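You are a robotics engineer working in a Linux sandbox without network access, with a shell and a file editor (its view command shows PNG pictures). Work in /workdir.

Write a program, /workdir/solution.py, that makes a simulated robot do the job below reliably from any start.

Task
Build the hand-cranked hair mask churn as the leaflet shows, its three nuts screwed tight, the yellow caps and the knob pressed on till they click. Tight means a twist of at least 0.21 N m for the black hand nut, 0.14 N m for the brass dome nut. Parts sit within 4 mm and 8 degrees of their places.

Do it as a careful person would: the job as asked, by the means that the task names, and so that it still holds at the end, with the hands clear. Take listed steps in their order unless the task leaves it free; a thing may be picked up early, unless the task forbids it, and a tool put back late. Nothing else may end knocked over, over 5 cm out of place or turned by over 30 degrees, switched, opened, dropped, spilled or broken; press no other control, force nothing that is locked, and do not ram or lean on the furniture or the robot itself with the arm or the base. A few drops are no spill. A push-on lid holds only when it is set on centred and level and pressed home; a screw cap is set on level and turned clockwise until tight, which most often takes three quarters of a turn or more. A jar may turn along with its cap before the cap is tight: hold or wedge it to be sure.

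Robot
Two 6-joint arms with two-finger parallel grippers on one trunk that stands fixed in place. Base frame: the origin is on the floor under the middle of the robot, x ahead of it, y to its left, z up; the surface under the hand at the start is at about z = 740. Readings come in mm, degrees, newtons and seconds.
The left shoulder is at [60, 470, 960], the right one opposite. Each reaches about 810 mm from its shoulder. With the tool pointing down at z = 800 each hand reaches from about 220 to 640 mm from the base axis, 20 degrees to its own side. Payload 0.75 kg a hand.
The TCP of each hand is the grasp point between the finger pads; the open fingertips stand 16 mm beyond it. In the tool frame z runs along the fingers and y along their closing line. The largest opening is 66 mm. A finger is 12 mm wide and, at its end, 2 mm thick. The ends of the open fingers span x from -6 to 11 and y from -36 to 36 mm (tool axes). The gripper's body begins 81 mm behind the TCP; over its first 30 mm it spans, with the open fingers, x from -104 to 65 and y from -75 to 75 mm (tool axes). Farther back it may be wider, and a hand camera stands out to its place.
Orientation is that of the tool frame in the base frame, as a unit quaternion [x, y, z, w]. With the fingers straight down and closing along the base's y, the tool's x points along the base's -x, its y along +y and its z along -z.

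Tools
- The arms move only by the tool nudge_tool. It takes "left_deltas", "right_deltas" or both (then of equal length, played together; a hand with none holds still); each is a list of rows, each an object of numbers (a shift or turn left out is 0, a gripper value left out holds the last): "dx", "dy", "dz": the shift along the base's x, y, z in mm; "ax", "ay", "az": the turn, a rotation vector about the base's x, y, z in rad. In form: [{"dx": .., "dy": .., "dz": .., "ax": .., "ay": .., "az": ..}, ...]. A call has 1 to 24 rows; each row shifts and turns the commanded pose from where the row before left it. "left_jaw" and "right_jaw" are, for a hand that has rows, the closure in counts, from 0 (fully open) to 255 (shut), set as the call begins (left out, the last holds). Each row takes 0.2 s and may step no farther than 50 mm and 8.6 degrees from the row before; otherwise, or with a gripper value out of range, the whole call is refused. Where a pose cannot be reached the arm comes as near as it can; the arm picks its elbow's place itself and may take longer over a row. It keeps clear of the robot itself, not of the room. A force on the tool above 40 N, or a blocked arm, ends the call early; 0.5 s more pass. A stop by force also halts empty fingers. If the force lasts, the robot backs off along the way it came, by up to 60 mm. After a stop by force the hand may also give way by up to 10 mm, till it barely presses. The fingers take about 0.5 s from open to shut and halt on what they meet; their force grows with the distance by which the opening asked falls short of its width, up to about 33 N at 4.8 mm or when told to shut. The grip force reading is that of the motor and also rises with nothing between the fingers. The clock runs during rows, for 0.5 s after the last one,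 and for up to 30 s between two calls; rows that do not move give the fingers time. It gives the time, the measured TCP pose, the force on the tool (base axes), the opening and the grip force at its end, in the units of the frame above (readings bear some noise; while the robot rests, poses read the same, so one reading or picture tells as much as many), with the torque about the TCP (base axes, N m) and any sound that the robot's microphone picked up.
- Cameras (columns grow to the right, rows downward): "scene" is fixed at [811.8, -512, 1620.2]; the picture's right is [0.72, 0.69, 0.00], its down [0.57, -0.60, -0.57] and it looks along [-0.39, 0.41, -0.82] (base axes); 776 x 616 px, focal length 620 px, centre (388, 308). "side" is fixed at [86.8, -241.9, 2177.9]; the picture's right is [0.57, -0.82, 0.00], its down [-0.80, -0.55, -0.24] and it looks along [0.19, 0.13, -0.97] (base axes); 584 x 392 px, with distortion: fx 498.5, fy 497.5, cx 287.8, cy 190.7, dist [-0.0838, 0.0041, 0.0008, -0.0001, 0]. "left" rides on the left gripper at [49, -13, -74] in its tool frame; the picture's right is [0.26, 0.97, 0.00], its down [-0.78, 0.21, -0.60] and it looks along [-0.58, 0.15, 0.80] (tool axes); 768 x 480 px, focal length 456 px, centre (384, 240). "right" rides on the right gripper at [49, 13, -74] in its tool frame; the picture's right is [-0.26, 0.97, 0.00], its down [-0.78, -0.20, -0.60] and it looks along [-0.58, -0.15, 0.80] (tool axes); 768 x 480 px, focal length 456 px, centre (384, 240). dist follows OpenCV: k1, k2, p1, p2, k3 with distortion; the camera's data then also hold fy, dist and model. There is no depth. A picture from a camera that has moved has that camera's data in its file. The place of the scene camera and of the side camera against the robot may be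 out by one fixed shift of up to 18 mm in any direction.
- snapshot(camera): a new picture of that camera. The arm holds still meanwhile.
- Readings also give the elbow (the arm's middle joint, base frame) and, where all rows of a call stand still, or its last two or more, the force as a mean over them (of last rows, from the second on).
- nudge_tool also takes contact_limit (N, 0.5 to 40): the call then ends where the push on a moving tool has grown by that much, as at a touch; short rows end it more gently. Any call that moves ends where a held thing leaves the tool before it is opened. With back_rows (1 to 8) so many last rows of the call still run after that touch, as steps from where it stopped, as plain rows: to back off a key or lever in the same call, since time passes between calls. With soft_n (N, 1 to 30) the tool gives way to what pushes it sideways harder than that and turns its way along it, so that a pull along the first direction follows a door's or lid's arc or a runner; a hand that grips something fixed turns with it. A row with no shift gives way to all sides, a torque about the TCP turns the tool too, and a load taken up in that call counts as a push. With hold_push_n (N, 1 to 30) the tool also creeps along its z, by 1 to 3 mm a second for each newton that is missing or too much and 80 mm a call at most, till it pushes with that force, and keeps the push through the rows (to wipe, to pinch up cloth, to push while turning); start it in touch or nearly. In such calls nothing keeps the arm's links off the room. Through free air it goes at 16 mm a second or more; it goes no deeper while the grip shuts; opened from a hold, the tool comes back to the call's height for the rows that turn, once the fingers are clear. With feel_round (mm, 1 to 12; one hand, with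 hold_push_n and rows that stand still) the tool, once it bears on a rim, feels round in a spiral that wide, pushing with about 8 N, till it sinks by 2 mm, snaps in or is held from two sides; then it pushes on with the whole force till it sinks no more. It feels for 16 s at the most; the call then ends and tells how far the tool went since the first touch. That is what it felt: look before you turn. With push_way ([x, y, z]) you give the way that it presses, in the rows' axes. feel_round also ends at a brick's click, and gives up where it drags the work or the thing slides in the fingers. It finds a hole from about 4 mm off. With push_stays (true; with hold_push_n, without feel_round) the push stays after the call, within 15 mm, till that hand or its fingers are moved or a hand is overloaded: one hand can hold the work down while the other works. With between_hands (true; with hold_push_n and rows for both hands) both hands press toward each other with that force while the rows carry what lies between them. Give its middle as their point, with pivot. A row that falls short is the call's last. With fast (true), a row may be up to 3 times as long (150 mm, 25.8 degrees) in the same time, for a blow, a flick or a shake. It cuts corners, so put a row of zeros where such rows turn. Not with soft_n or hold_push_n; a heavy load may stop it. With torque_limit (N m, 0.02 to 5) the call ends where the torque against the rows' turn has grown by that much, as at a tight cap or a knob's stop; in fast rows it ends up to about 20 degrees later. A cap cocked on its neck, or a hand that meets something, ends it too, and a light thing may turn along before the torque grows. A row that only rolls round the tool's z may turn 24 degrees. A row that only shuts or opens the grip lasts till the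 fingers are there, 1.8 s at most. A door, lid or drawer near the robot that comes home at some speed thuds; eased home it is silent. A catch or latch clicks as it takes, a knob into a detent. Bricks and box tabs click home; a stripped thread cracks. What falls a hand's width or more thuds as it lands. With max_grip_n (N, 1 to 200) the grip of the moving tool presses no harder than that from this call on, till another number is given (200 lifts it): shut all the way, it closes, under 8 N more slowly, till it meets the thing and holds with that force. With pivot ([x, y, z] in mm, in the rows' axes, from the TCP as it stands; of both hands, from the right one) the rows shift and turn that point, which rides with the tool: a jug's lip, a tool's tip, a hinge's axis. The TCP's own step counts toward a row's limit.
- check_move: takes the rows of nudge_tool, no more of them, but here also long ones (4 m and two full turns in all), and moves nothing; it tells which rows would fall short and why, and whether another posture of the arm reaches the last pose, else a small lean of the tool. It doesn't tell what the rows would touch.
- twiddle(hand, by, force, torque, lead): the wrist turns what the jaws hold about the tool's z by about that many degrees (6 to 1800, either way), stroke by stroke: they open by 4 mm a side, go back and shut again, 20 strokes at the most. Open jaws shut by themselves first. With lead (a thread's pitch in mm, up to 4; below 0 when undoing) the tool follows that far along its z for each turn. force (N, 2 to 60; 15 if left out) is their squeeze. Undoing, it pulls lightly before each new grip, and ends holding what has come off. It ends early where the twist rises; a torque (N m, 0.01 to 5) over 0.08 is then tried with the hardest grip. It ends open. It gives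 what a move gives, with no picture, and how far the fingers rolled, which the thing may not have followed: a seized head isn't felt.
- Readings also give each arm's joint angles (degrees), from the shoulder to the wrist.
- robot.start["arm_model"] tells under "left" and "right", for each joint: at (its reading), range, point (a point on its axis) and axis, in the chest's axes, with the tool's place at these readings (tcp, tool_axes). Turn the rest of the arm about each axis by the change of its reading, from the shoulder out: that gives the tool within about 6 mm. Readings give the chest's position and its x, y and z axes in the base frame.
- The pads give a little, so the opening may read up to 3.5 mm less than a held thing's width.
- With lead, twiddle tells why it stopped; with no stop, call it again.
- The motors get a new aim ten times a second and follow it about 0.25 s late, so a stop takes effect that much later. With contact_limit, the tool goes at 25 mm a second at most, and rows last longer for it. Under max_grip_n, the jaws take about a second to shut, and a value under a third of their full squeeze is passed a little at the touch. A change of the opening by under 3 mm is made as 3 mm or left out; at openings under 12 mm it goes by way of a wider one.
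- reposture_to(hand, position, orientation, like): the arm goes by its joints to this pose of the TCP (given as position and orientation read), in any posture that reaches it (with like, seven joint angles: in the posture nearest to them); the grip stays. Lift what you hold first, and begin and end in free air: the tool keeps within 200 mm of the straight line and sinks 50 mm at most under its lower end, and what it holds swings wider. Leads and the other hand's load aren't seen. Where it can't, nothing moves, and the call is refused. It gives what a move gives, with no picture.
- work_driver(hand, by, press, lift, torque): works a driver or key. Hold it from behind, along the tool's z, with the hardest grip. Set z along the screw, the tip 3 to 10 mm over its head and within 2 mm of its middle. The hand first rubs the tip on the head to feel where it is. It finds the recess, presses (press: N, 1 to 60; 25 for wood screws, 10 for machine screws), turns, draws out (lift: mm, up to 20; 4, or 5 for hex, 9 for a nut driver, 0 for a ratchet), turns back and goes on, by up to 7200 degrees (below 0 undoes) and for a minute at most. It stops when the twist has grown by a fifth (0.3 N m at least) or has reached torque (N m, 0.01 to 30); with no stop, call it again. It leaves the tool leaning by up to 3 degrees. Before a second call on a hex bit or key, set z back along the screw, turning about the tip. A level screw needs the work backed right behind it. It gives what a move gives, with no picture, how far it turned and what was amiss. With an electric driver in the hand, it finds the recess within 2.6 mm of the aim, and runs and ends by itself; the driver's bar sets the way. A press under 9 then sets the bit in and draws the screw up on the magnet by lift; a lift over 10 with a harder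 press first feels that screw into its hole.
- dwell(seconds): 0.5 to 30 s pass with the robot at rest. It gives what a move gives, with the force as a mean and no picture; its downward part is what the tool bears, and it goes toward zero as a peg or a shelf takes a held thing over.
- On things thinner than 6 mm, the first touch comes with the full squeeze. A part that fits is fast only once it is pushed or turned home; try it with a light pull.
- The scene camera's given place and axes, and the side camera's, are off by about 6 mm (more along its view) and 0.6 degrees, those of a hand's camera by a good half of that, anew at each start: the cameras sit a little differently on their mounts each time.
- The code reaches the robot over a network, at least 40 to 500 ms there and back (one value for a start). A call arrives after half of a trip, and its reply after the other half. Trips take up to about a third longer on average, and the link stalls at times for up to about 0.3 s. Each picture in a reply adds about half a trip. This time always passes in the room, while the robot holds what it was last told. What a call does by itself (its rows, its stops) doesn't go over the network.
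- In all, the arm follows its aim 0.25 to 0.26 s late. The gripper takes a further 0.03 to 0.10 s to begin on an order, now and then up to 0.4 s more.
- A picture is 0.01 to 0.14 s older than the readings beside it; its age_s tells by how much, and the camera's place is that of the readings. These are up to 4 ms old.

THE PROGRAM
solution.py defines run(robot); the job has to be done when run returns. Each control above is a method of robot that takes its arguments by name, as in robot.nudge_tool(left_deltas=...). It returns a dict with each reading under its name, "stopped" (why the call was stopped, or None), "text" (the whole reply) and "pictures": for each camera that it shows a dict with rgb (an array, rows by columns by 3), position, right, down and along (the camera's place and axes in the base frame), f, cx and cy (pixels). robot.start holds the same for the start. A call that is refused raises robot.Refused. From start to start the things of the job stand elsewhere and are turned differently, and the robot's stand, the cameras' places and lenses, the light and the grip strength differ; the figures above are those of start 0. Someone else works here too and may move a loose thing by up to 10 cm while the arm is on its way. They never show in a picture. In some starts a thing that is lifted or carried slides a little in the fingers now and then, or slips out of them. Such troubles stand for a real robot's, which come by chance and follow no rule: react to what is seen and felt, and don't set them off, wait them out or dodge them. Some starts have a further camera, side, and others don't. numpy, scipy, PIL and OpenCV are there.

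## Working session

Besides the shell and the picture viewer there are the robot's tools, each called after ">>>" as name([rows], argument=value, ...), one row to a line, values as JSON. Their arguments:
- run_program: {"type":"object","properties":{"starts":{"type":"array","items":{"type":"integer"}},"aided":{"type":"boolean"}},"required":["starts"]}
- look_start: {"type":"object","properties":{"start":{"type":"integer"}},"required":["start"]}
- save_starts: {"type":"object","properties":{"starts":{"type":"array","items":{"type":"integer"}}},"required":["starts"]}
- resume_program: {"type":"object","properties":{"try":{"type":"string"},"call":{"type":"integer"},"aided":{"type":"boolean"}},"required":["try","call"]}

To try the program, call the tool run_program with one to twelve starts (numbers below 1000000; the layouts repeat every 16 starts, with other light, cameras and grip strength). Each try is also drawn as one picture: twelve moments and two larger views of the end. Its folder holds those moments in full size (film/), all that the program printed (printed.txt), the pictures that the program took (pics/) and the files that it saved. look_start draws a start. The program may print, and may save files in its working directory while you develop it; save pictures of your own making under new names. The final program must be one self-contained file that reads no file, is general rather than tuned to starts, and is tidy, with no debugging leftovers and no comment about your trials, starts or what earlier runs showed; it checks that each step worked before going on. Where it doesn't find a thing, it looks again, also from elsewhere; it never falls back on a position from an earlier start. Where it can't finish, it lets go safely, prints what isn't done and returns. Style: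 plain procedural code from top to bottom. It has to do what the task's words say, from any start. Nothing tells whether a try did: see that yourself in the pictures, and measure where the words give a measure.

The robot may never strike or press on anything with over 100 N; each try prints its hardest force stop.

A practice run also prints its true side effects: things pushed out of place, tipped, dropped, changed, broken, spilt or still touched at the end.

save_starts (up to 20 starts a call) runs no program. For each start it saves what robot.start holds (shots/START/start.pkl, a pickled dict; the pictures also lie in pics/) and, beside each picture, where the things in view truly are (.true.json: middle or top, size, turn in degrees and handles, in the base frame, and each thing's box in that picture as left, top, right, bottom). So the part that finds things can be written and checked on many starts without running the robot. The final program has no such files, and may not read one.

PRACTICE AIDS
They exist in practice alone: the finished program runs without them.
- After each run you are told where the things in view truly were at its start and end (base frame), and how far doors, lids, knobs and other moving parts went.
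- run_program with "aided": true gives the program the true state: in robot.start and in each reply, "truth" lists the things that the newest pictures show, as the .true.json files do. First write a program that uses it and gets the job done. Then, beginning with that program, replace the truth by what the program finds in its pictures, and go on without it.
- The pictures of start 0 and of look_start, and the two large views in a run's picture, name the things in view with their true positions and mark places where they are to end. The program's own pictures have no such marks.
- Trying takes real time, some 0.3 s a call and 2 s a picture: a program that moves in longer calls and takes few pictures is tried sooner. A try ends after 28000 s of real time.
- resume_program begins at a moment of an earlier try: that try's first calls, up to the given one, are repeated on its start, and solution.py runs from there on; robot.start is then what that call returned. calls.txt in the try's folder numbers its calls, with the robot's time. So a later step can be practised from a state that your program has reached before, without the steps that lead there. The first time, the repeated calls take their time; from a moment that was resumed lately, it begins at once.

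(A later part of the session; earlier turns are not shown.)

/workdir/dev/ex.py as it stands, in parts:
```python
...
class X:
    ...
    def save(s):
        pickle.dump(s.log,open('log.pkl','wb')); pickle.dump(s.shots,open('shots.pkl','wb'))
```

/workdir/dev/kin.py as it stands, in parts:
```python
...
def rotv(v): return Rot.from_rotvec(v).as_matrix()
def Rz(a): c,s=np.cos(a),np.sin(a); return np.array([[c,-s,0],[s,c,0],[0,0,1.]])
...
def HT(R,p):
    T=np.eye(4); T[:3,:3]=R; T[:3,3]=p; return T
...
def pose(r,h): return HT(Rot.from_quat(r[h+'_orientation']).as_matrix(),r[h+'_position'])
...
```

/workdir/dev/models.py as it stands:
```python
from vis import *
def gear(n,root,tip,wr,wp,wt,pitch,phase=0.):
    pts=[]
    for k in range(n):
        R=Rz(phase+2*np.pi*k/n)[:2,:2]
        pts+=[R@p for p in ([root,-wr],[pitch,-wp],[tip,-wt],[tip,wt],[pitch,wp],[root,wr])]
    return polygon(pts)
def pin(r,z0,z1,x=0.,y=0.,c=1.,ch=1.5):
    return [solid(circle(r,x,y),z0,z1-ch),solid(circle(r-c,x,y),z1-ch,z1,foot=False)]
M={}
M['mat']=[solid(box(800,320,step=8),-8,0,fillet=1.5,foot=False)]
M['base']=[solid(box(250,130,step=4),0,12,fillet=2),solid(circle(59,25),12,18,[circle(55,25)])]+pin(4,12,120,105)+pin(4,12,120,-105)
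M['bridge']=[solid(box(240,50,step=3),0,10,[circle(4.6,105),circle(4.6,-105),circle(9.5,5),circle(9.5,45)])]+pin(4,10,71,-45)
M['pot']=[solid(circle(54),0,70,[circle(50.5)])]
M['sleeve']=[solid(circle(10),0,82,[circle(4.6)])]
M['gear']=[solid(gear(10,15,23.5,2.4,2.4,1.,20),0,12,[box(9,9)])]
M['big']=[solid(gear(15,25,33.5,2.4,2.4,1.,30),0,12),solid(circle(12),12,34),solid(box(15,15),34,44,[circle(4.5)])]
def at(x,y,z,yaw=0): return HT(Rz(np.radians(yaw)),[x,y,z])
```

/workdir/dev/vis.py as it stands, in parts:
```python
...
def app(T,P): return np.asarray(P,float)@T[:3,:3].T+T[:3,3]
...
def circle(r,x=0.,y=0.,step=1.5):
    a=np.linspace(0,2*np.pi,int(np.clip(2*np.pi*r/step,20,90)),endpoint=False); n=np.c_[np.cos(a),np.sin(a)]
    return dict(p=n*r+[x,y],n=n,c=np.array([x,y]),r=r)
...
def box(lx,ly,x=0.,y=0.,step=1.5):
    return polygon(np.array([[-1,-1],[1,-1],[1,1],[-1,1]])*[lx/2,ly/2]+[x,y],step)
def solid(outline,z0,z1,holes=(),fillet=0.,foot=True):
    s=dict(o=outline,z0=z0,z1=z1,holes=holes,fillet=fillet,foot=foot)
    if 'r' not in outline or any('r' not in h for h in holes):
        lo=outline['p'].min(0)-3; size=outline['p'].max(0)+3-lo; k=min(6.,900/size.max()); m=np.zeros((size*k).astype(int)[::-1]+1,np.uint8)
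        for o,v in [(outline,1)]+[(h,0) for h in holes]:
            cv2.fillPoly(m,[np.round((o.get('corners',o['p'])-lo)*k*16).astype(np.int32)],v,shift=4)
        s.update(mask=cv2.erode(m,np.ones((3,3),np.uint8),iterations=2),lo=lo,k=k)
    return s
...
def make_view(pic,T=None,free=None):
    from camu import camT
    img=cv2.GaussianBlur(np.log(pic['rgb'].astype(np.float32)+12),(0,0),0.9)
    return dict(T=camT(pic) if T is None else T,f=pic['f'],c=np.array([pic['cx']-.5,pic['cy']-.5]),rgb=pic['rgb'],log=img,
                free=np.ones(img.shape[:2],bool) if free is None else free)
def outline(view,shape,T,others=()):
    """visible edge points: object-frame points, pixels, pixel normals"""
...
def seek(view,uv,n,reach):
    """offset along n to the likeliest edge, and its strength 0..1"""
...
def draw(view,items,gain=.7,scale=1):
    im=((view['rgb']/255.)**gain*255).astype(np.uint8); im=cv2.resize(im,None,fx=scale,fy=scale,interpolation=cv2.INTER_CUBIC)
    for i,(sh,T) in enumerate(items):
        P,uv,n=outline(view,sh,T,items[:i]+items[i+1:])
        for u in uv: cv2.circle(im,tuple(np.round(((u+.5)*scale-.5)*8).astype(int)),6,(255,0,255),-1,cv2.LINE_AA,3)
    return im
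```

View /tmp/a.png

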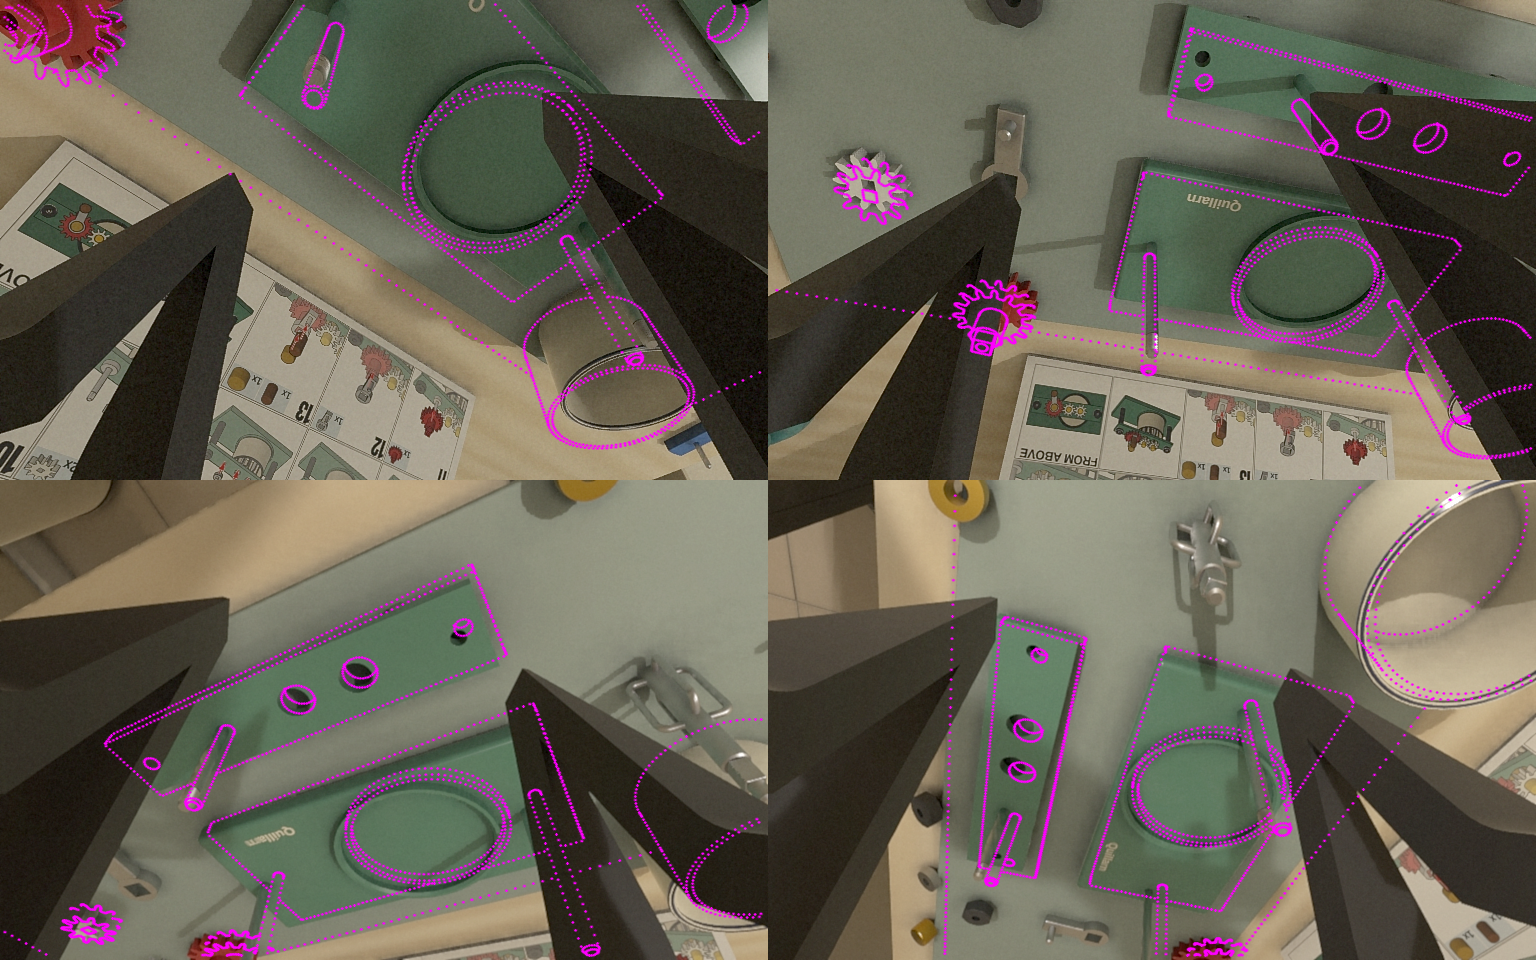

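View /tmp/b.png

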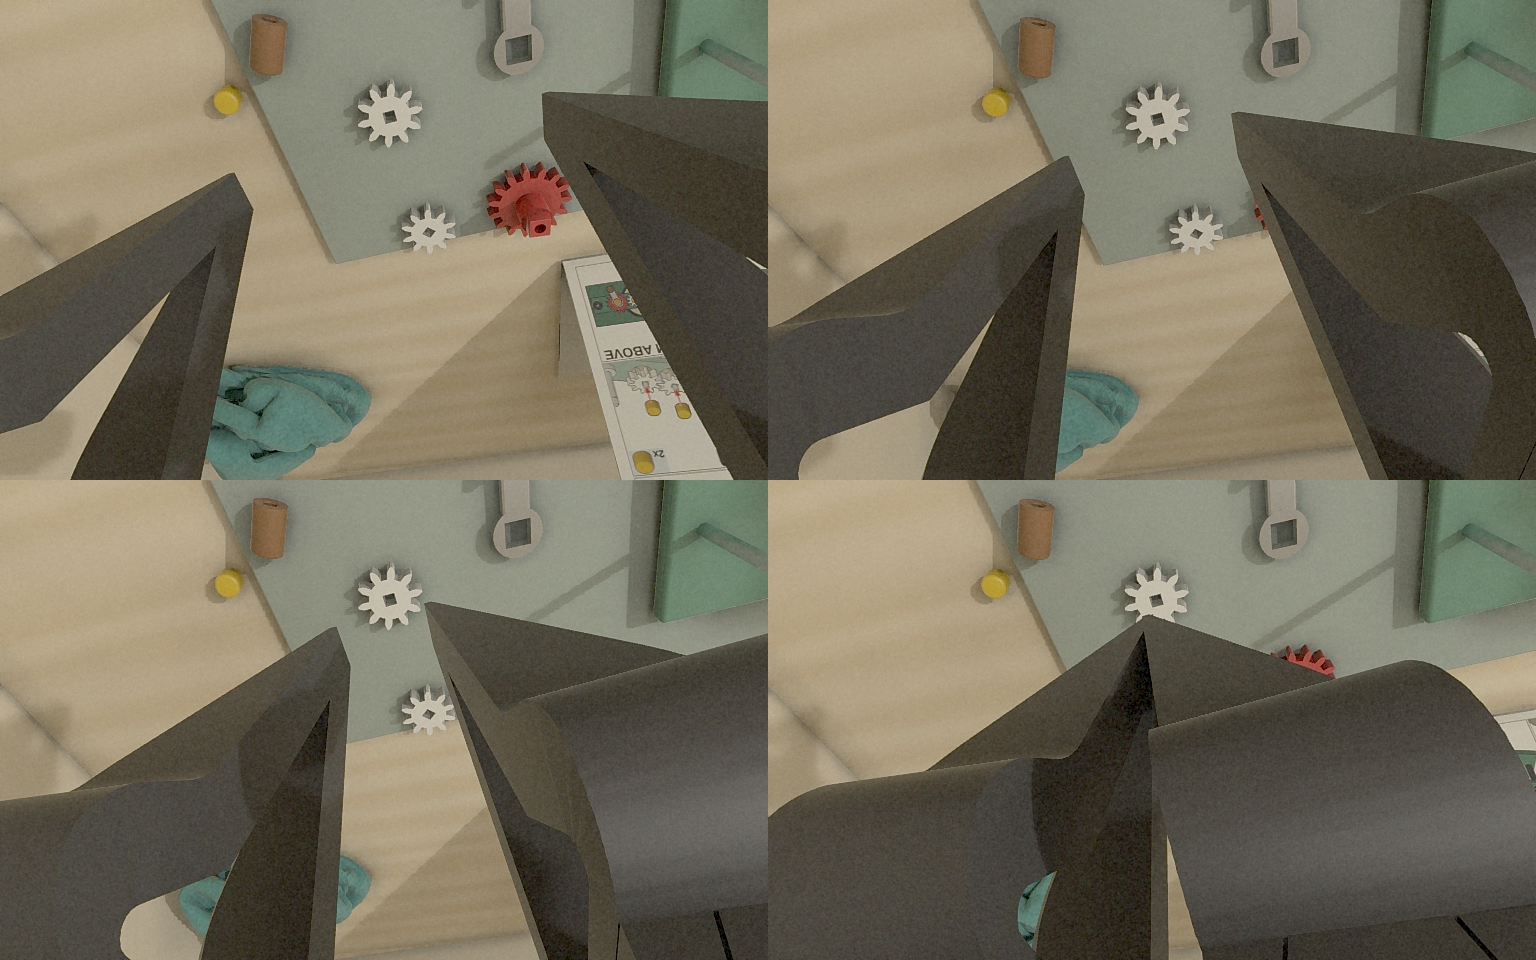

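```bash
cd /workdir; cat >> dev/vis.py <<'EOF'
def contrast(view):
    """edge strength maps for 8 edge normals"""
    if 'maps' not in view:
        gx=cv2.Sobel(view['log'],cv2.CV_32F,1,0,scale=1/8); gy=cv2.Sobel(view['log'],cv2.CV_32F,0,1,scale=1/8); maps=[]
        mix=np.float32([[1,1,1],[1,-1,0],[1,1,-2]])*np.float32([[1/3],[2**.5],[2/6**.5]]); gx=cv2.transform(gx,mix); gy=cv2.transform(gy,mix)
        xx,xy,yy=(gx*gx).sum(2),(gx*gy).sum(2),(gy*gy).sum(2)
        for a in np.arange(8)*np.pi/8:
            g=np.maximum(np.cos(2*a)*(xx-yy)+2*np.sin(2*a)*xy,0); g=g/(xx+yy+.025**2)
            maps.append(cv2.GaussianBlur(g.astype(np.float32),(0,0),1.2)*view['free'])
        view['maps']=np.array(maps)
    return view['maps']
def slide(view,uv,n,reach,step=2):
    """best shift in the picture for a set of edge points, and its score"""
    maps=contrast(view); _,h,w=maps.shape; s=np.arange(-reach,reach+1,step); k=np.round(np.arctan2(n[:,1],n[:,0])*8/np.pi).astype(int)%8
    u=np.clip(np.round(uv[:,0]).astype(int)[:,None]+s,0,w-1); v=np.clip(np.round(uv[:,1]).astype(int)[:,None]+s,0,h-1)
    sc=maps[k[:,None,None],v[:,:,None],u[:,None,:]].mean(0); j,i=np.unravel_index(sc.argmax(),sc.shape)
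    return np.array([s[i],s[j]],float),sc[j,i]
def twist(x,about):
    R=rotv(x[3:]); return HT(R,about+x[:3]-R@about)
def pull(view,W,n):
    """derivative of the pixel offset along n by the world point"""
    R=view['T'][:3,:3]; Y=(W-view['T'][:3,3])@R
    return (np.c_[n,-(n*Y[:,:2]).sum(1)/Y[:,2]]*view['f']/Y[:,2:])@R.T
def fit_camera(view,items,reaches=(8,6,4,3,2,1.5,1.5),prior=None):
    for reach in reaches:
        A=[];b=[];w=[]; C=view['T'][:3,3]
        for i,(sh,T) in enumerate(items):
            P,uv,n=outline(view,sh,T,items[:i]+items[i+1:])
            if not len(P): continue
            d,s=seek(view,uv,n,reach); W=app(T,P); a=pull(view,W,n); A.append(-np.c_[a,np.cross(W-C,a)]); b.append(d); w.append(s)
        A=np.vstack(A);b=np.hstack(b);s=np.hstack(w); x=np.zeros(6)
        for _ in range(6):
            r=b-A@x; w=s/(1+(r/(.4*reach))**2)**2; H=A.T@(A*w[:,None])+np.diag([.01]*3+[100.]*3); x=np.linalg.solve(H,A.T@(w*b))
        view['T']=twist(x,C)@view['T']
    return H,np.mean(s*(abs(r)<1)),len(r)
EOF
cat > dev/cal1.py <<'EOF'
import sys; sys.path.insert(0,'/workdir/dev')
from models import *
from PIL import Image
import time
run=sys.argv[1]
S=[s for s in pickle.load(open(f'/workdir/runs/{run}/shots.pkl','rb')) if s['tag']=='survey']
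W=[(M['mat'],at(453,-100,748,90)),(M['base'],at(493,-90,748,90)),(M['bridge'],at(353,-90,756,90)),(M['pot'],at(550,132,748)),(M['sleeve'],at(343,260,748)),(M['sleeve'],at(408,260,748))]
out=[]
for h in ('right','left'):
    ss=[s for s in S if s['cam']==h]
    mx=np.percentile(np.array([s['pic']['rgb'][...,1] for s in ss]),70,axis=0); med=np.median(mx[:80]); free=cv2.erode((cv2.GaussianBlur(mx,(0,0),2)>.6*med).astype('uint8'),np.ones((9,9)))>0
    for s in ss:
        t=time.time(); v=make_view(s['pic'],free=free); T0=v['T'].copy(); best=None
        for roll in np.radians([-3,-1.5,0,1.5,3]):
            v['T']=T0@HT(Rz(roll),[0,0,0]); o=[outline(v,sh,T) for sh,T in W]; uv=np.vstack([a[1] for a in o]); n=np.vstack([a[2] for a in o])
            d,sc=slide(v,uv[::2],n[::2],44)
            if best is None or sc>best[0]: best=(sc,v['T']@HT(rotv([d[1]/v['f'],-d[0]/v['f'],0]),[0,0,0]))
        v['T']=best[1]; H,q,N=fit_camera(v,W)
        out.append(dict(h=h,T0=T0,T=v['T'],H=H,q=q,N=N,r=s['r'],cmd=s['cmd'],pic=s['pic'],free=free))
    print(h,np.round([o['q'] for o in out if o['h']==h],2),time.time()-t)
pickle.dump(out,open(f'/tmp/cal_{run}.pkl','wb'))
ims=[draw(make_view(out[i]['pic'],out[i]['T'],out[i]['free']),W) for i in (0,2,38,40)]
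Image.fromarray(np.vstack([np.hstack(ims[:2]),np.hstack(ims[2:])])).save('/tmp/a.png')
EOF
export OMP_NUM_THREADS=1 OPENBLAS_NUM_THREADS=1; python3 dev/cal1.py 006_start16 & python3 dev/cal1.py 006_start0; wait
```

```text
right [0.48 0.59 0.51 0.58 0.44 0.58 0.6  0.48 0.61 0.54 0.49 0.42 0.57 0.57
 0.57 0.53 0.53 0.58 0.49 0.49 0.6  0.53 0.58 0.63 0.51 0.5  0.47 0.55
 0.62 0.54 0.64 0.62 0.63 0.53 0.57 0.48] 0.13089656829833984
left [0.54 0.61 0.49 0.49 0.55 0.5  0.62 0.52 0.46 0.5  0.48 0.62 0.55 0.38
 0.54 0.43 0.44 0.6  0.52 0.49 0.49 0.52 0.51 0.46 0.52 0.55 0.47 0.51
 0.48 0.52 0.48 0.51 0.58 0.5  0.57 0.59] 0.12390613555908203
right [0.46 0.61 0.53 0.52 0.42 0.6  0.57 0.47 0.62 0.6  0.5  0.51 0.56 0.56
 0.55 0.51 0.54 0.58 0.54 0.45 0.57 0.54 0.58 0.61 0.48 0.47 0.47 0.55
 0.61 0.53 0.64 0.61 0.62 0.52 0.58 0.44] 0.1248779296875
left [0.54 0.55 0.53 0.51 0.59 0.48 0.61 0.56 0.54 0.51 0.52 0.64 0.58 0.5
 0.57 0.45 0.52 0.61 0.48 0.59 0.5  0.53 0.56 0.54 0.56 0.57 0.56 0.56
 0.54 0.7  0.55 0.59 0.57 0.53 0.57 0.62] 0.13299870491027832
```

View /tmp/a.png

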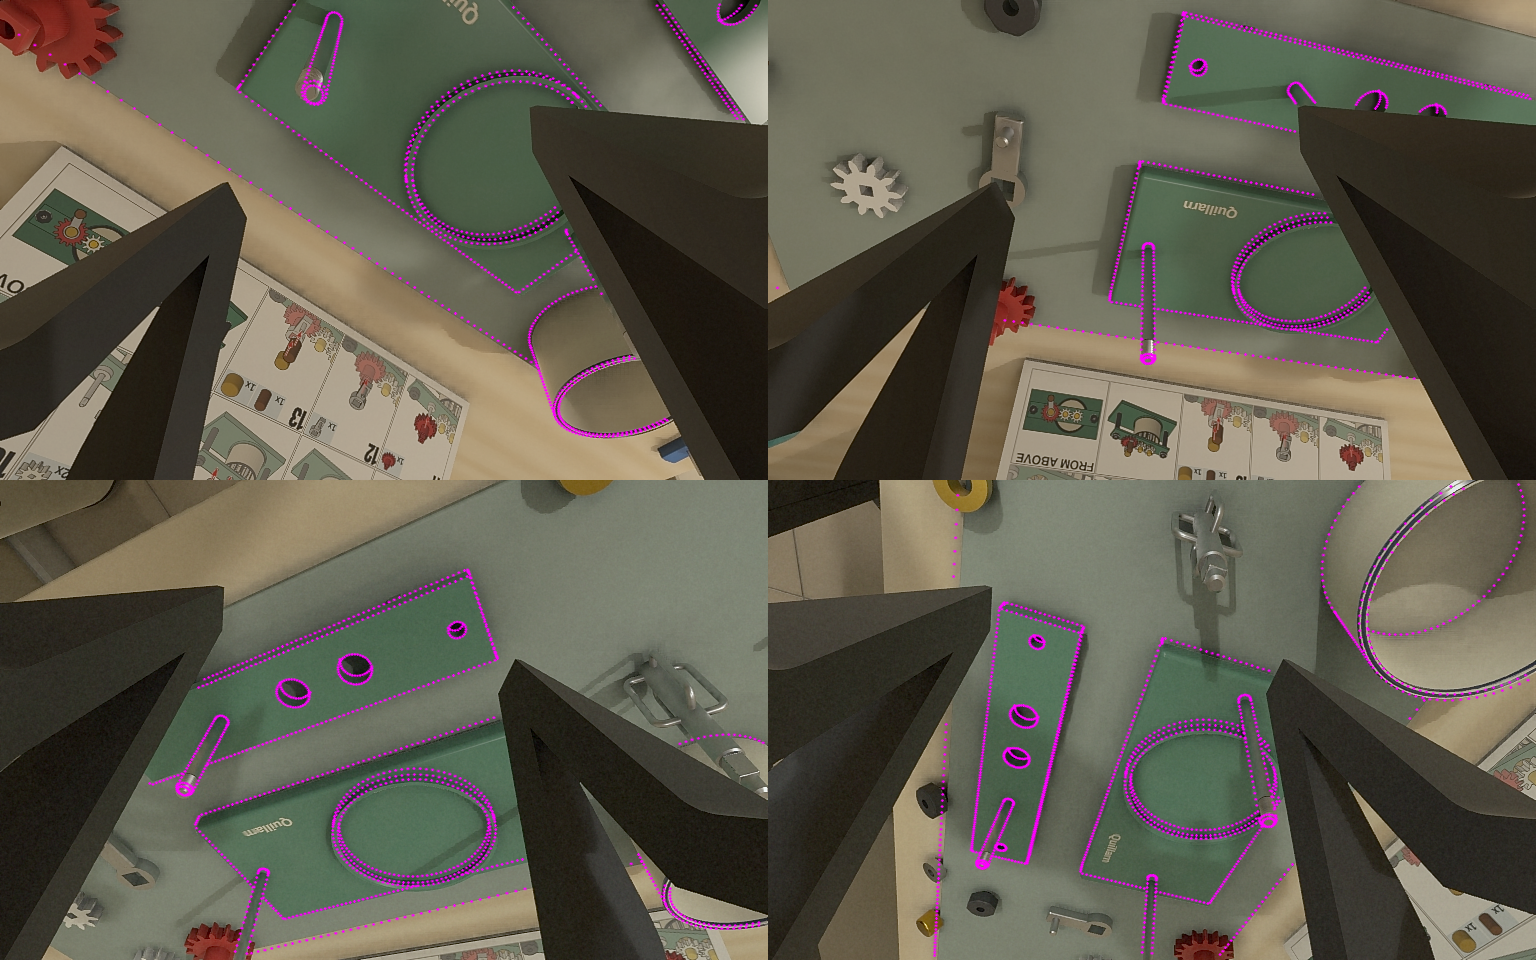

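```bash
cd /workdir; cat > dev/dims.py <<'EOF'
import sys; sys.path.insert(0,'/workdir/dev')
from models import *
def score(views,shape,poses,others=None):
    tot=0;N=0
    for k,(v,T) in enumerate(zip(views,poses)):
        P,uv,n=outline(v,shape,T,others or ())
        if len(P)<5: continue
        d,s=seek(v,uv,n,1.5); tot+=(s*np.exp(-.5*(d/.8)**2)).sum(); N+=len(P)
    return tot/N
def scan(views,build,par,poses,keys=None,span=1.5,step=.25,others=None):
    for k in keys or par:
        xs=par[k]+np.arange(-span,span+1e-6,step); sc=np.array([score(views,build({**par,k:x}),poses,others) for x in xs])
        i=sc.argmax(); x=xs[i]
        if 0<i<len(xs)-1: x+=step*.5*(sc[i-1]-sc[i+1])/(sc[i-1]-2*sc[i]+sc[i+1])
        par[k]=round(float(x),2)
    return sc[i]
if __name__=='__main__':
    C=pickle.load(open('/tmp/cal_006_start16.pkl','rb'))[::3]+pickle.load(open('/tmp/cal_006_start0.pkl','rb'))[1::3]
    V=[make_view(c['pic'],c['T'],c['free']) for c in C]
    B=dict(
     base=(lambda p:[solid(box(250,130,step=4),0,p['t'],fillet=p['f']),solid(circle(p['ro'],p['u']),p['t'],p['rh'],[circle(p['ri'],p['u'])])]+pin(p['r'],p['t'],120,p['s'])+pin(p['r'],p['t'],120,-p['s']),dict(t=12,f=2,ro=59,ri=55,rh=18,u=25,r=4,s=105),at(493,-90,748,90)),
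     bridge=(lambda p:[solid(box(240,50,step=3),0,p['t'],[circle(p['a'],p['s']),circle(p['a'],-p['s']),circle(p['b'],p['u1']),circle(p['b'],p['u2'])])]+pin(p['r'],p['t'],p['h'],p['ax']),dict(t=10,a=4.6,s=105,b=9.5,u1=5,u2=45,r=4,ax=-45,h=71),at(353,-90,756,90)),
     mat=(lambda p:[solid(box(p['L'],p['W'],p['y'],p['x'],step=8),-8,0,fillet=p['f'],foot=False)],dict(L=800,W=320,x=0,y=0,f=1.6),at(453,-100,748,90)),
     pot=(lambda p:[solid(circle(p['r']),0,p['h'],[circle(p['ri'])])],dict(r=54,ri=50.5,h=70),at(550,132,748)))
    for it in range(3):
        for n,(b,p,T) in B.items():
            sc=scan(V,b,p,[T]*len(V),span=1.5,step=.5 if it<2 else .3); print(n,p,round(sc,3),flush=True)
        W=[(b(p),T) for b,p,T in B.values()]+[(M['sleeve'],at(343,260,748)),(M['sleeve'],at(408,260,748))]
        print(np.mean([fit_camera(v,W,(3,2,1.5,1.5))[1] for v in V]))
EOF
export OMP_NUM_THREADS=1 OPENBLAS_NUM_THREADS=1; time python3 dev/dims.py
```

```text
base {'t': 12.48, 'f': 2.83, 'ro': 58.99, 'ri': 55.2, 'rh': 17.92, 'u': 24.72, 'r': 3.9, 's': 104.99} 0.465
bridge {'t': 9.81, 'a': 4.35, 's': 104.98, 'b': 9.45, 'u1': 5.11, 'u2': 45.1, 'r': 3.96, 'ax': -45.05, 'h': 71.81} 0.593
mat {'L': 800.95, 'W': 320.69, 'x': -0.06, 'y': 1.5, 'f': 1.79} 0.3
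pot {'r': 53.97, 'ri': 50.72, 'h': 69.69} 0.555
0.5560221
base {'t': 12.77, 'f': 3.33, 'ro': 58.99, 'ri': 55.22, 'rh': 17.89, 'u': 24.63, 'r': 3.87, 's': 104.97} 0.481
bridge {'t': 9.67, 'a': 4.32, 's': 104.99, 'b': 9.44, 'u1': 5.15, 'u2': 45.12, 'r': 3.95, 'ax': -45.06, 'h': 71.84} 0.6
mat {'L': 799.45, 'W': 321.22, 'x': -0.1, 'y': 3.0, 'f': 1.96} 0.31
pot {'r': 53.94, 'ri': 50.85, 'h': 69.54} 0.567
0.5658019
base {'t': 12.97, 'f': 3.64, 'ro': 58.98, 'ri': 55.19, 'rh': 17.9, 'u': 24.57, 'r': 3.87, 's': 104.97} 0.486
bridge {'t': 9.54, 'a': 4.32, 's': 105.03, 'b': 9.47, 'u1': 5.17, 'u2': 45.13, 'r': 3.95, 'ax': -45.08, 'h': 71.89} 0.611
mat {'L': 798.24, 'W': 321.78, 'x': -0.18, 'y': 3.08, 'f': 2.19} 0.318
pot {'r': 53.93, 'ri': 50.93, 'h': 69.42} 0.585
0.57071
real	0m41.720s
user	0m41.512s
sys	0m0.192s
```

```bash
cd /workdir; python3 - <<'EOF'
import re
s=open('dev/models.py').read()
s=s.replace("0,12,fillet=2),solid(circle(59,25),12,18,[circle(55,25)])]+pin(4,12,120,105)+pin(4,12,120,-105)","0,12,fillet=2.5),solid(circle(59,25),12,18,[circle(55.1,25)])]+pin(3.95,12,120,105)+pin(3.95,12,120,-105)")
s=s.replace("circle(4.6,105),circle(4.6,-105)","circle(4.35,105),circle(4.35,-105)").replace("pin(4,10,71,-45)","pin(4,10,71.4,-45)").replace("circle(50.5)","circle(50.9)")
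open('dev/models.py','w').write(s)
EOF
export OMP_NUM_THREADS=1 OPENBLAS_NUM_THREADS=1; python3 dev/cal1.py 006_start16 >/dev/null & python3 dev/cal1.py 006_start0 >/dev/null; wait
cat > dev/cal2.py <<'EOF'
import sys; sys.path.insert(0,'/workdir/dev')
from models import *
np.set_printoptions(precision=2,suppress=True,linewidth=170,formatter={'float':lambda v:'%6.2f'%v})
def gravity(h,q):
    T,p,a=fk(h,q,True); z=T[:3,2]
    ms=[(.8,(p[1]+p[2])/2,2),(.75,(p[2]+p[3])/2,3),(.9,p[3]+z*90,6)]
    return np.array([sum(m*9.81e-3*np.cross(a[j],c-p[j])@[0,0,-1] for m,c,k in ms if j<k) for j in range(6)])
def data(run,h):
    out=[]
    for c in pickle.load(open(f'/tmp/cal_{run}.pkl','rb')):
        if c['h']!=h: continue
        T0,T=c['T0'],c['T']; P=pose(c['r'],h); q=ik(h,P)
        e=np.r_[T[:3,3]-T0[:3,3],Rot.from_matrix(T[:3,:3]@T0[:3,:3].T).as_rotvec()]
        _,p,a=fk(h,q,True); J=np.vstack([np.cross(a,T0[:3,3]-p).T,a.T])
        out.append(dict(e=e,q=q,J=J,P=P,T0=T0,H=c['H'],g=gravity(h,q),c=c))
    return out
if __name__=='__main__':
  for run in ('006_start0','006_start16'):
    for h in ('right','left'):
        D=data(run,h)
        qs=np.array([d['q'] for d in D]); dq=np.sign(np.diff(qs,axis=0,prepend=qs[:1]))
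        for mode in ('off','off+grav','off+grav+dir','off+grav+dir+gain','off+grav+dir+gain+base'):
            A=[];b=[];Bs=[]
            for i,d in enumerate(D):
                R=d['P'][:3,:3]; B=[d['J'],np.kron(np.eye(2),R)]; sd=[.03]*6+[3]*3+[.006]*3
                if 'grav' in mode: B+=[(d['J']*d['g'])[:,1:5]]; sd+=[.02]*4
                if 'dir' in mode: B+=[d['J']*dq[i]]; sd+=[.01]*6
                if 'gain' in mode: B+=[d['J']*(d['q']-qs.mean(0))]; sd+=[.02]*6
                if 'base' in mode:
                    r=d['T0'][:3,3]-SH[h]; B+=[np.block([[np.eye(3),np.cross(np.eye(3),r).T],[np.zeros((3,3)),np.eye(3)]])]; sd+=[3]*3+[.01]*3
                B=np.hstack(B); Bs.append(B); Wt=np.diag([1/.7]*3+[1/.003]*3); A.append(Wt@B); b.append(Wt@d['e'])
            A=np.vstack(A); b=np.hstack(b); sd=np.array(sd); w=np.ones(len(b))
            for _ in range(5):
                x=np.linalg.solve(A.T@(A*w[:,None])+np.diag(sd**-2),A.T@(w*b)); w=1/(1+((b-A@x)/3)**2)
            res=np.array([d['e']-B@x for d,B in zip(D,Bs)])*[1,1,1,57.3,57.3,57.3]
            print(run,h,mode,'mad',1.48*np.median(abs(res),0))
            if mode in('off+grav+dir+gain',): print('    off',np.degrees(x[:6]),'cam',x[6:9],np.degrees(x[9:12]),'grav',np.degrees(x[12:16]),'\n    dir',np.degrees(x[16:22]),'gain%',x[22:28]*100)
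EOF
python3 dev/cal2.py
```

```text
006_start0 right off mad [  1.83   1.97   2.15   0.41   0.39   0.25]
006_start0 right off+grav mad [  1.39   1.89   1.77   0.48   0.50   0.33]
006_start0 right off+grav+dir mad [  1.43   1.93   1.51   0.38   0.42   0.36]
006_start0 right off+grav+dir+gain mad [  1.27   1.66   1.77   0.34   0.34   0.23]
    off [  0.17   2.15  -1.55  -0.29  -1.55   1.70] cam [ -1.92  -1.09   1.12] [ -0.17   0.02   0.07] grav [ -0.41   0.57   0.35  -3.33] 
    dir [ -0.03  -0.11  -0.05  -0.05  -0.07   0.06] gain% [ -0.04   3.71  -1.36  -0.80  -3.74  -0.43]
006_start0 right off+grav+dir+gain+base mad [  1.73   1.64   1.74   0.33   0.36   0.18]
006_start0 left off mad [  2.69   1.51   2.13   0.44   0.55   0.13]
006_start0 left off+grav mad [  2.63   1.57   2.01   0.44   0.55   0.13]
006_start0 left off+grav+dir mad [  2.81   1.61   2.26   0.37   0.53   0.14]
006_start0 left off+grav+dir+gain mad [  2.33   1.18   2.12   0.35   0.53   0.18]
    off [  0.59  -1.07   1.56  -1.18  -0.72  -1.19] cam [  1.46  -0.02  -5.51] [ -0.32   0.82  -0.05] grav [  0.19  -0.34  -0.11   0.78] 
    dir [  0.04   0.12   0.05   0.03   0.07   0.03] gain% [ -1.48  -2.30   0.32   0.05   1.03  -0.37]
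006_start0 left off+grav+dir+gain+base mad [  2.16   1.25   1.85   0.40   0.54   0.17]
006_start16 right off mad [  1.84   1.51   2.77   0.52   0.34   0.22]
006_start16 right off+grav mad [  1.91   1.60   2.50   0.55   0.34   0.22]
006_start16 right off+grav+dir mad [  1.80   1.62   2.46   0.55   0.35   0.24]
006_start16 right off+grav+dir+gain mad [  1.78   2.36   3.10   0.42   0.36   0.19]
    off [  0.13   1.85   0.27  -0.12  -1.45   1.23] cam [  0.07   1.32  -1.00] [ -0.19   0.31   0.04] grav [ -0.27  -0.11   0.16  -2.35] 
    dir [ -0.05  -0.06  -0.06  -0.01   0.03   0.12] gain% [ -0.69   2.51  -1.39  -0.59  -3.48  -0.45]
006_start16 right off+grav+dir+gain+base mad [  1.87   1.81   2.68   0.37   0.30   0.14]
006_start16 left off mad [  2.72   1.46   2.36   0.37   0.77   0.19]
006_start16 left off+grav mad [  2.96   1.61   1.81   0.36   0.73   0.19]
006_start16 left off+grav+dir mad [  3.08   1.43   1.94   0.33   0.74   0.19]
006_start16 left off+grav+dir+gain mad [  2.68   1.06   2.06   0.30   0.69   0.15]
    off [  0.49  -2.27   3.03  -1.24  -0.09  -1.46] cam [ -0.72   0.87  -3.75] [ -0.31   0.38  -0.08] grav [  0.33  -0.86  -0.01   2.54] 
    dir [  0.05   0.11   0.12   0.09   0.03   0.10] gain% [ -0.97  -2.37   0.18  -0.33   1.45  -0.41]
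006_start16 left off+grav+dir+gain+base mad [  2.26   1.14   1.24   0.23   0.70   0.14]
```

```bash
cd /workdir; cat > /tmp/an.py <<'EOF'
import sys; sys.path.insert(0,'/workdir/dev')
from cal2 import *
for h in ('right',):
    A=data('006_start0',h); B=data('006_start16',h)
    for a,b in zip(A,B):
        sd=np.sqrt(np.diag(np.linalg.inv(a['H'])))*[1,1,1,57.3,57.3,57.3]
        print(np.degrees(a['q']).round().astype(int),np.degrees(np.linalg.solve(a['J'],a['e'])),np.degrees(np.linalg.solve(b['J'],b['e'])),'%.2f %.2f'%(sd[:3].max(),sd[3:].max()))
EOF
python3 /tmp/an.py
```

```text
[ 34  32  64   1  84 -22] [ -0.48   0.04   0.09   0.37  -1.50   1.36] [ -0.77   0.19   0.41   1.03  -1.94  -0.09] 0.36 0.07
[55 39 56 -1 88 82] [ -0.22  -1.63   2.55  -0.00  -3.09   1.48] [  0.77  -0.06   1.33  -0.91  -3.19   2.12] 0.34 0.08
[ 41   3 105   0  73  13] [ -0.58   1.32  -2.12   0.02   0.26   0.91] [ -0.11   1.68  -2.63   0.19   0.88   0.98] 0.47 0.09
[52 18 84 11 79 39] [ -0.06  -0.49   0.60  -0.37  -1.98   1.56] [ -0.19   0.66  -1.27   0.31  -0.49   1.17] 0.31 0.06
[ 42  25  84   1  71 -12] [ -0.10  -1.26   2.51   0.37  -3.77   1.42] [ -0.42  -0.51   1.48   1.03  -2.90   0.01] 0.32 0.07
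[ 68  30  64 -15  84  67] [ -0.01  -0.56   0.23  -0.35  -1.73   1.63] [ -0.22   0.34  -1.52   0.49  -0.81   0.73] 0.40 0.08
[60 18 85  0 78 36] [  0.01  -0.37   0.12  -0.40  -1.74   1.64] [ -0.48  -0.53  -0.14   0.86  -1.34   0.18] 0.30 0.06
[ 55  31  77 -16  78  35] [ -0.14   0.13  -0.97   0.63  -0.94   1.52] [ -0.24  -2.41   4.17   0.51  -5.45   0.22] 0.45 0.09
[62 32 71 -1 78 90] [ -0.46  -1.99   2.63   0.59  -3.16   0.70] [ -0.33  -0.85   0.71   0.82  -2.21   0.38] 0.39 0.08
[ 54  29  85 -13  92  39] [ -0.47   0.81  -1.93   0.15   0.39   0.31] [ -0.68   0.54  -1.96   1.09   0.33  -0.56] 0.51 0.11
[ 37  24  77   1  81 -38] [  0.54   0.11  -0.33  -0.55  -1.16   2.51] [  0.51   0.29  -0.03  -0.41  -1.47   1.85] 0.24 0.05
[ 35   7 113  11  58   0] [ -0.07   0.20  -0.44  -0.37  -0.95   1.53] [  0.43   0.35  -0.78  -0.33  -0.45   1.68] 0.31 0.06
[ 47   7 106   1  68   5] [ -0.14  -0.08  -0.19  -0.08  -1.48   1.22] [  0.26   0.50  -1.13   0.01  -0.38   1.27] 0.29 0.07
[ 35  44  52  29  76 124] [  0.62   0.00   0.66  -0.94  -1.45   2.21] [  0.62   0.97  -1.24  -0.90  -0.82   2.30] 0.44 0.10
[ 42   7 108   0  66  13] [ -0.26   0.25  -0.79  -0.07  -0.69   1.11] [  0.19   0.56  -1.27   0.08  -0.05   1.14] 0.34 0.06
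[ 26   7 104   1  69 -24] [  0.35  -0.57  -0.02  -0.79  -0.46   2.44] [  0.73  -0.50  -0.13  -0.79   0.01   2.38] 0.32 0.05
[ 31  25  72   1  83 -56] [  0.11  -1.09   1.74  -0.33  -2.63   2.00] [  0.33  -1.42   3.82  -0.39  -4.81   1.60] 0.31 0.06
[ 40  28  70  -4 108  11] [ -0.08  -0.59   0.61  -0.17  -1.64   1.41] [  0.30  -0.09  -0.25   0.07  -0.72   1.47] 0.38 0.07
[ 36   8  97   1  76 -12] [ -0.01  -0.24  -0.09  -0.08  -1.10   1.82] [ -0.17  -0.05   1.01   0.38  -2.76   0.75] 0.36 0.07
[38 41 54  7 95 -9] [ -0.14  -1.32   2.29  -0.17  -2.66   1.73] [ -0.13  -0.37   0.26   0.16  -0.57   1.40] 0.26 0.05
[ 23   8 103   1  71 -81] [  0.57   0.05   0.71  -0.02  -2.36   2.06] [  0.52   0.08   0.55  -0.36  -1.86   1.72] 0.38 0.06
[ 17   6 106  37  70 -27] [  0.52  -0.67   0.22  -1.33  -1.43   3.59] [  1.05  -0.67   0.04  -1.50  -1.25   3.83] 0.33 0.05
[ 53   8 104   0  68  33] [ -0.31  -0.06  -0.43   0.02  -1.01   1.11] [  0.02   0.31  -1.06   0.30  -0.46   0.92] 0.30 0.05
[ 34  43  46  13 120 -21] [  0.18   0.17   0.49  -0.33  -2.19   2.05] [  0.42   0.15   0.37  -0.24  -1.75   1.92] 0.45 0.08
[ 34  19  83   1  79 -17] [  0.11  -0.19   0.00  -0.24  -1.28   2.00] [  0.29  -0.07  -0.16  -0.11  -0.81   1.71] 0.30 0.05
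[ 41  33  69   3  75 -28] [ -0.70  -0.21   0.51   1.16  -2.11   0.32] [ -0.26  -0.46   0.73   0.81  -1.74   0.74] 0.36 0.07
[58 28 78 -1 75 92] [ -0.15  -2.38   3.97  -0.06  -4.71   1.12] [ -0.60  -0.30   0.28   0.97  -1.99   0.22] 0.32 0.07
[49 21 87  5 77  2] [  0.18  -0.07  -0.07  -0.48  -1.70   1.84] [  0.33   0.56  -1.16  -0.13  -0.54   1.56] 0.26 0.06
[56 20 91 -1 70 67] [ -0.31  -0.49   0.27   0.08  -1.41   1.11] [ -0.09   0.16  -0.77   0.42  -0.85   0.80] 0.30 0.06
[45 39 52 -4 85 79] [ -0.69  -2.68   4.77   0.71  -4.55   0.54] [ -0.46  -1.56   2.71   0.97  -3.55   0.25] 0.54 0.11
[ 48  12 107   0  62  46] [ -0.20  -0.25  -0.03  -0.11  -1.15   1.20] [  0.20   0.22  -0.73   0.21  -0.66   1.04] 0.25 0.06
[ 48   0 116 -19  74  33] [  0.46  -0.63  -0.02  -0.28  -0.80   1.73] [  0.94  -0.24  -0.33   0.08  -0.45   1.70] 0.47 0.08
[63 28 67 -1 85 51] [ -0.08  -1.42   1.69  -0.24  -2.77   1.45] [  0.18   0.31  -0.99  -0.04  -1.03   1.47] 0.35 0.07
[ 32  -8 131  -3  49 -53] [  0.22   0.24  -0.46   0.25  -1.28   1.09] [  0.51   0.26  -0.45  -0.05  -0.85   1.20] 0.38 0.05
[54 36 66 -1 79 96] [  0.55  -1.44   3.65  -1.04  -4.37   2.02] [  0.74  -0.17   1.46  -0.87  -3.33   1.93] 0.30 0.06
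[45 26 78 -5 75  1] [ -0.22  -0.18   0.26   0.26  -1.95   0.89] [  0.74  -0.48   1.19  -0.48  -2.74   2.46] 0.27 0.05
```

```bash
cd /workdir; cat > /tmp/an.py <<'EOF'
import sys; sys.path.insert(0,'/workdir/dev')
from cal2 import *
from PIL import Image
W=[(M['mat'],at(453,-100,748,90)),(M['base'],at(493,-90,748,90)),(M['bridge'],at(353,-90,756,90)),(M['pot'],at(550,132,748)),(M['sleeve'],at(343,260,748)),(M['sleeve'],at(408,260,748))]
A=data('006_start0','right')
ims=[draw(make_view(A[i]['c']['pic'],A[i]['c']['T'],A[i]['c']['free']),W,scale=2)[:700] for i in (26,2)]
Image.fromarray(np.vstack(ims)).save('/tmp/a.png')
EOF
python3 /tmp/an.py
```

```text
(no output)
```

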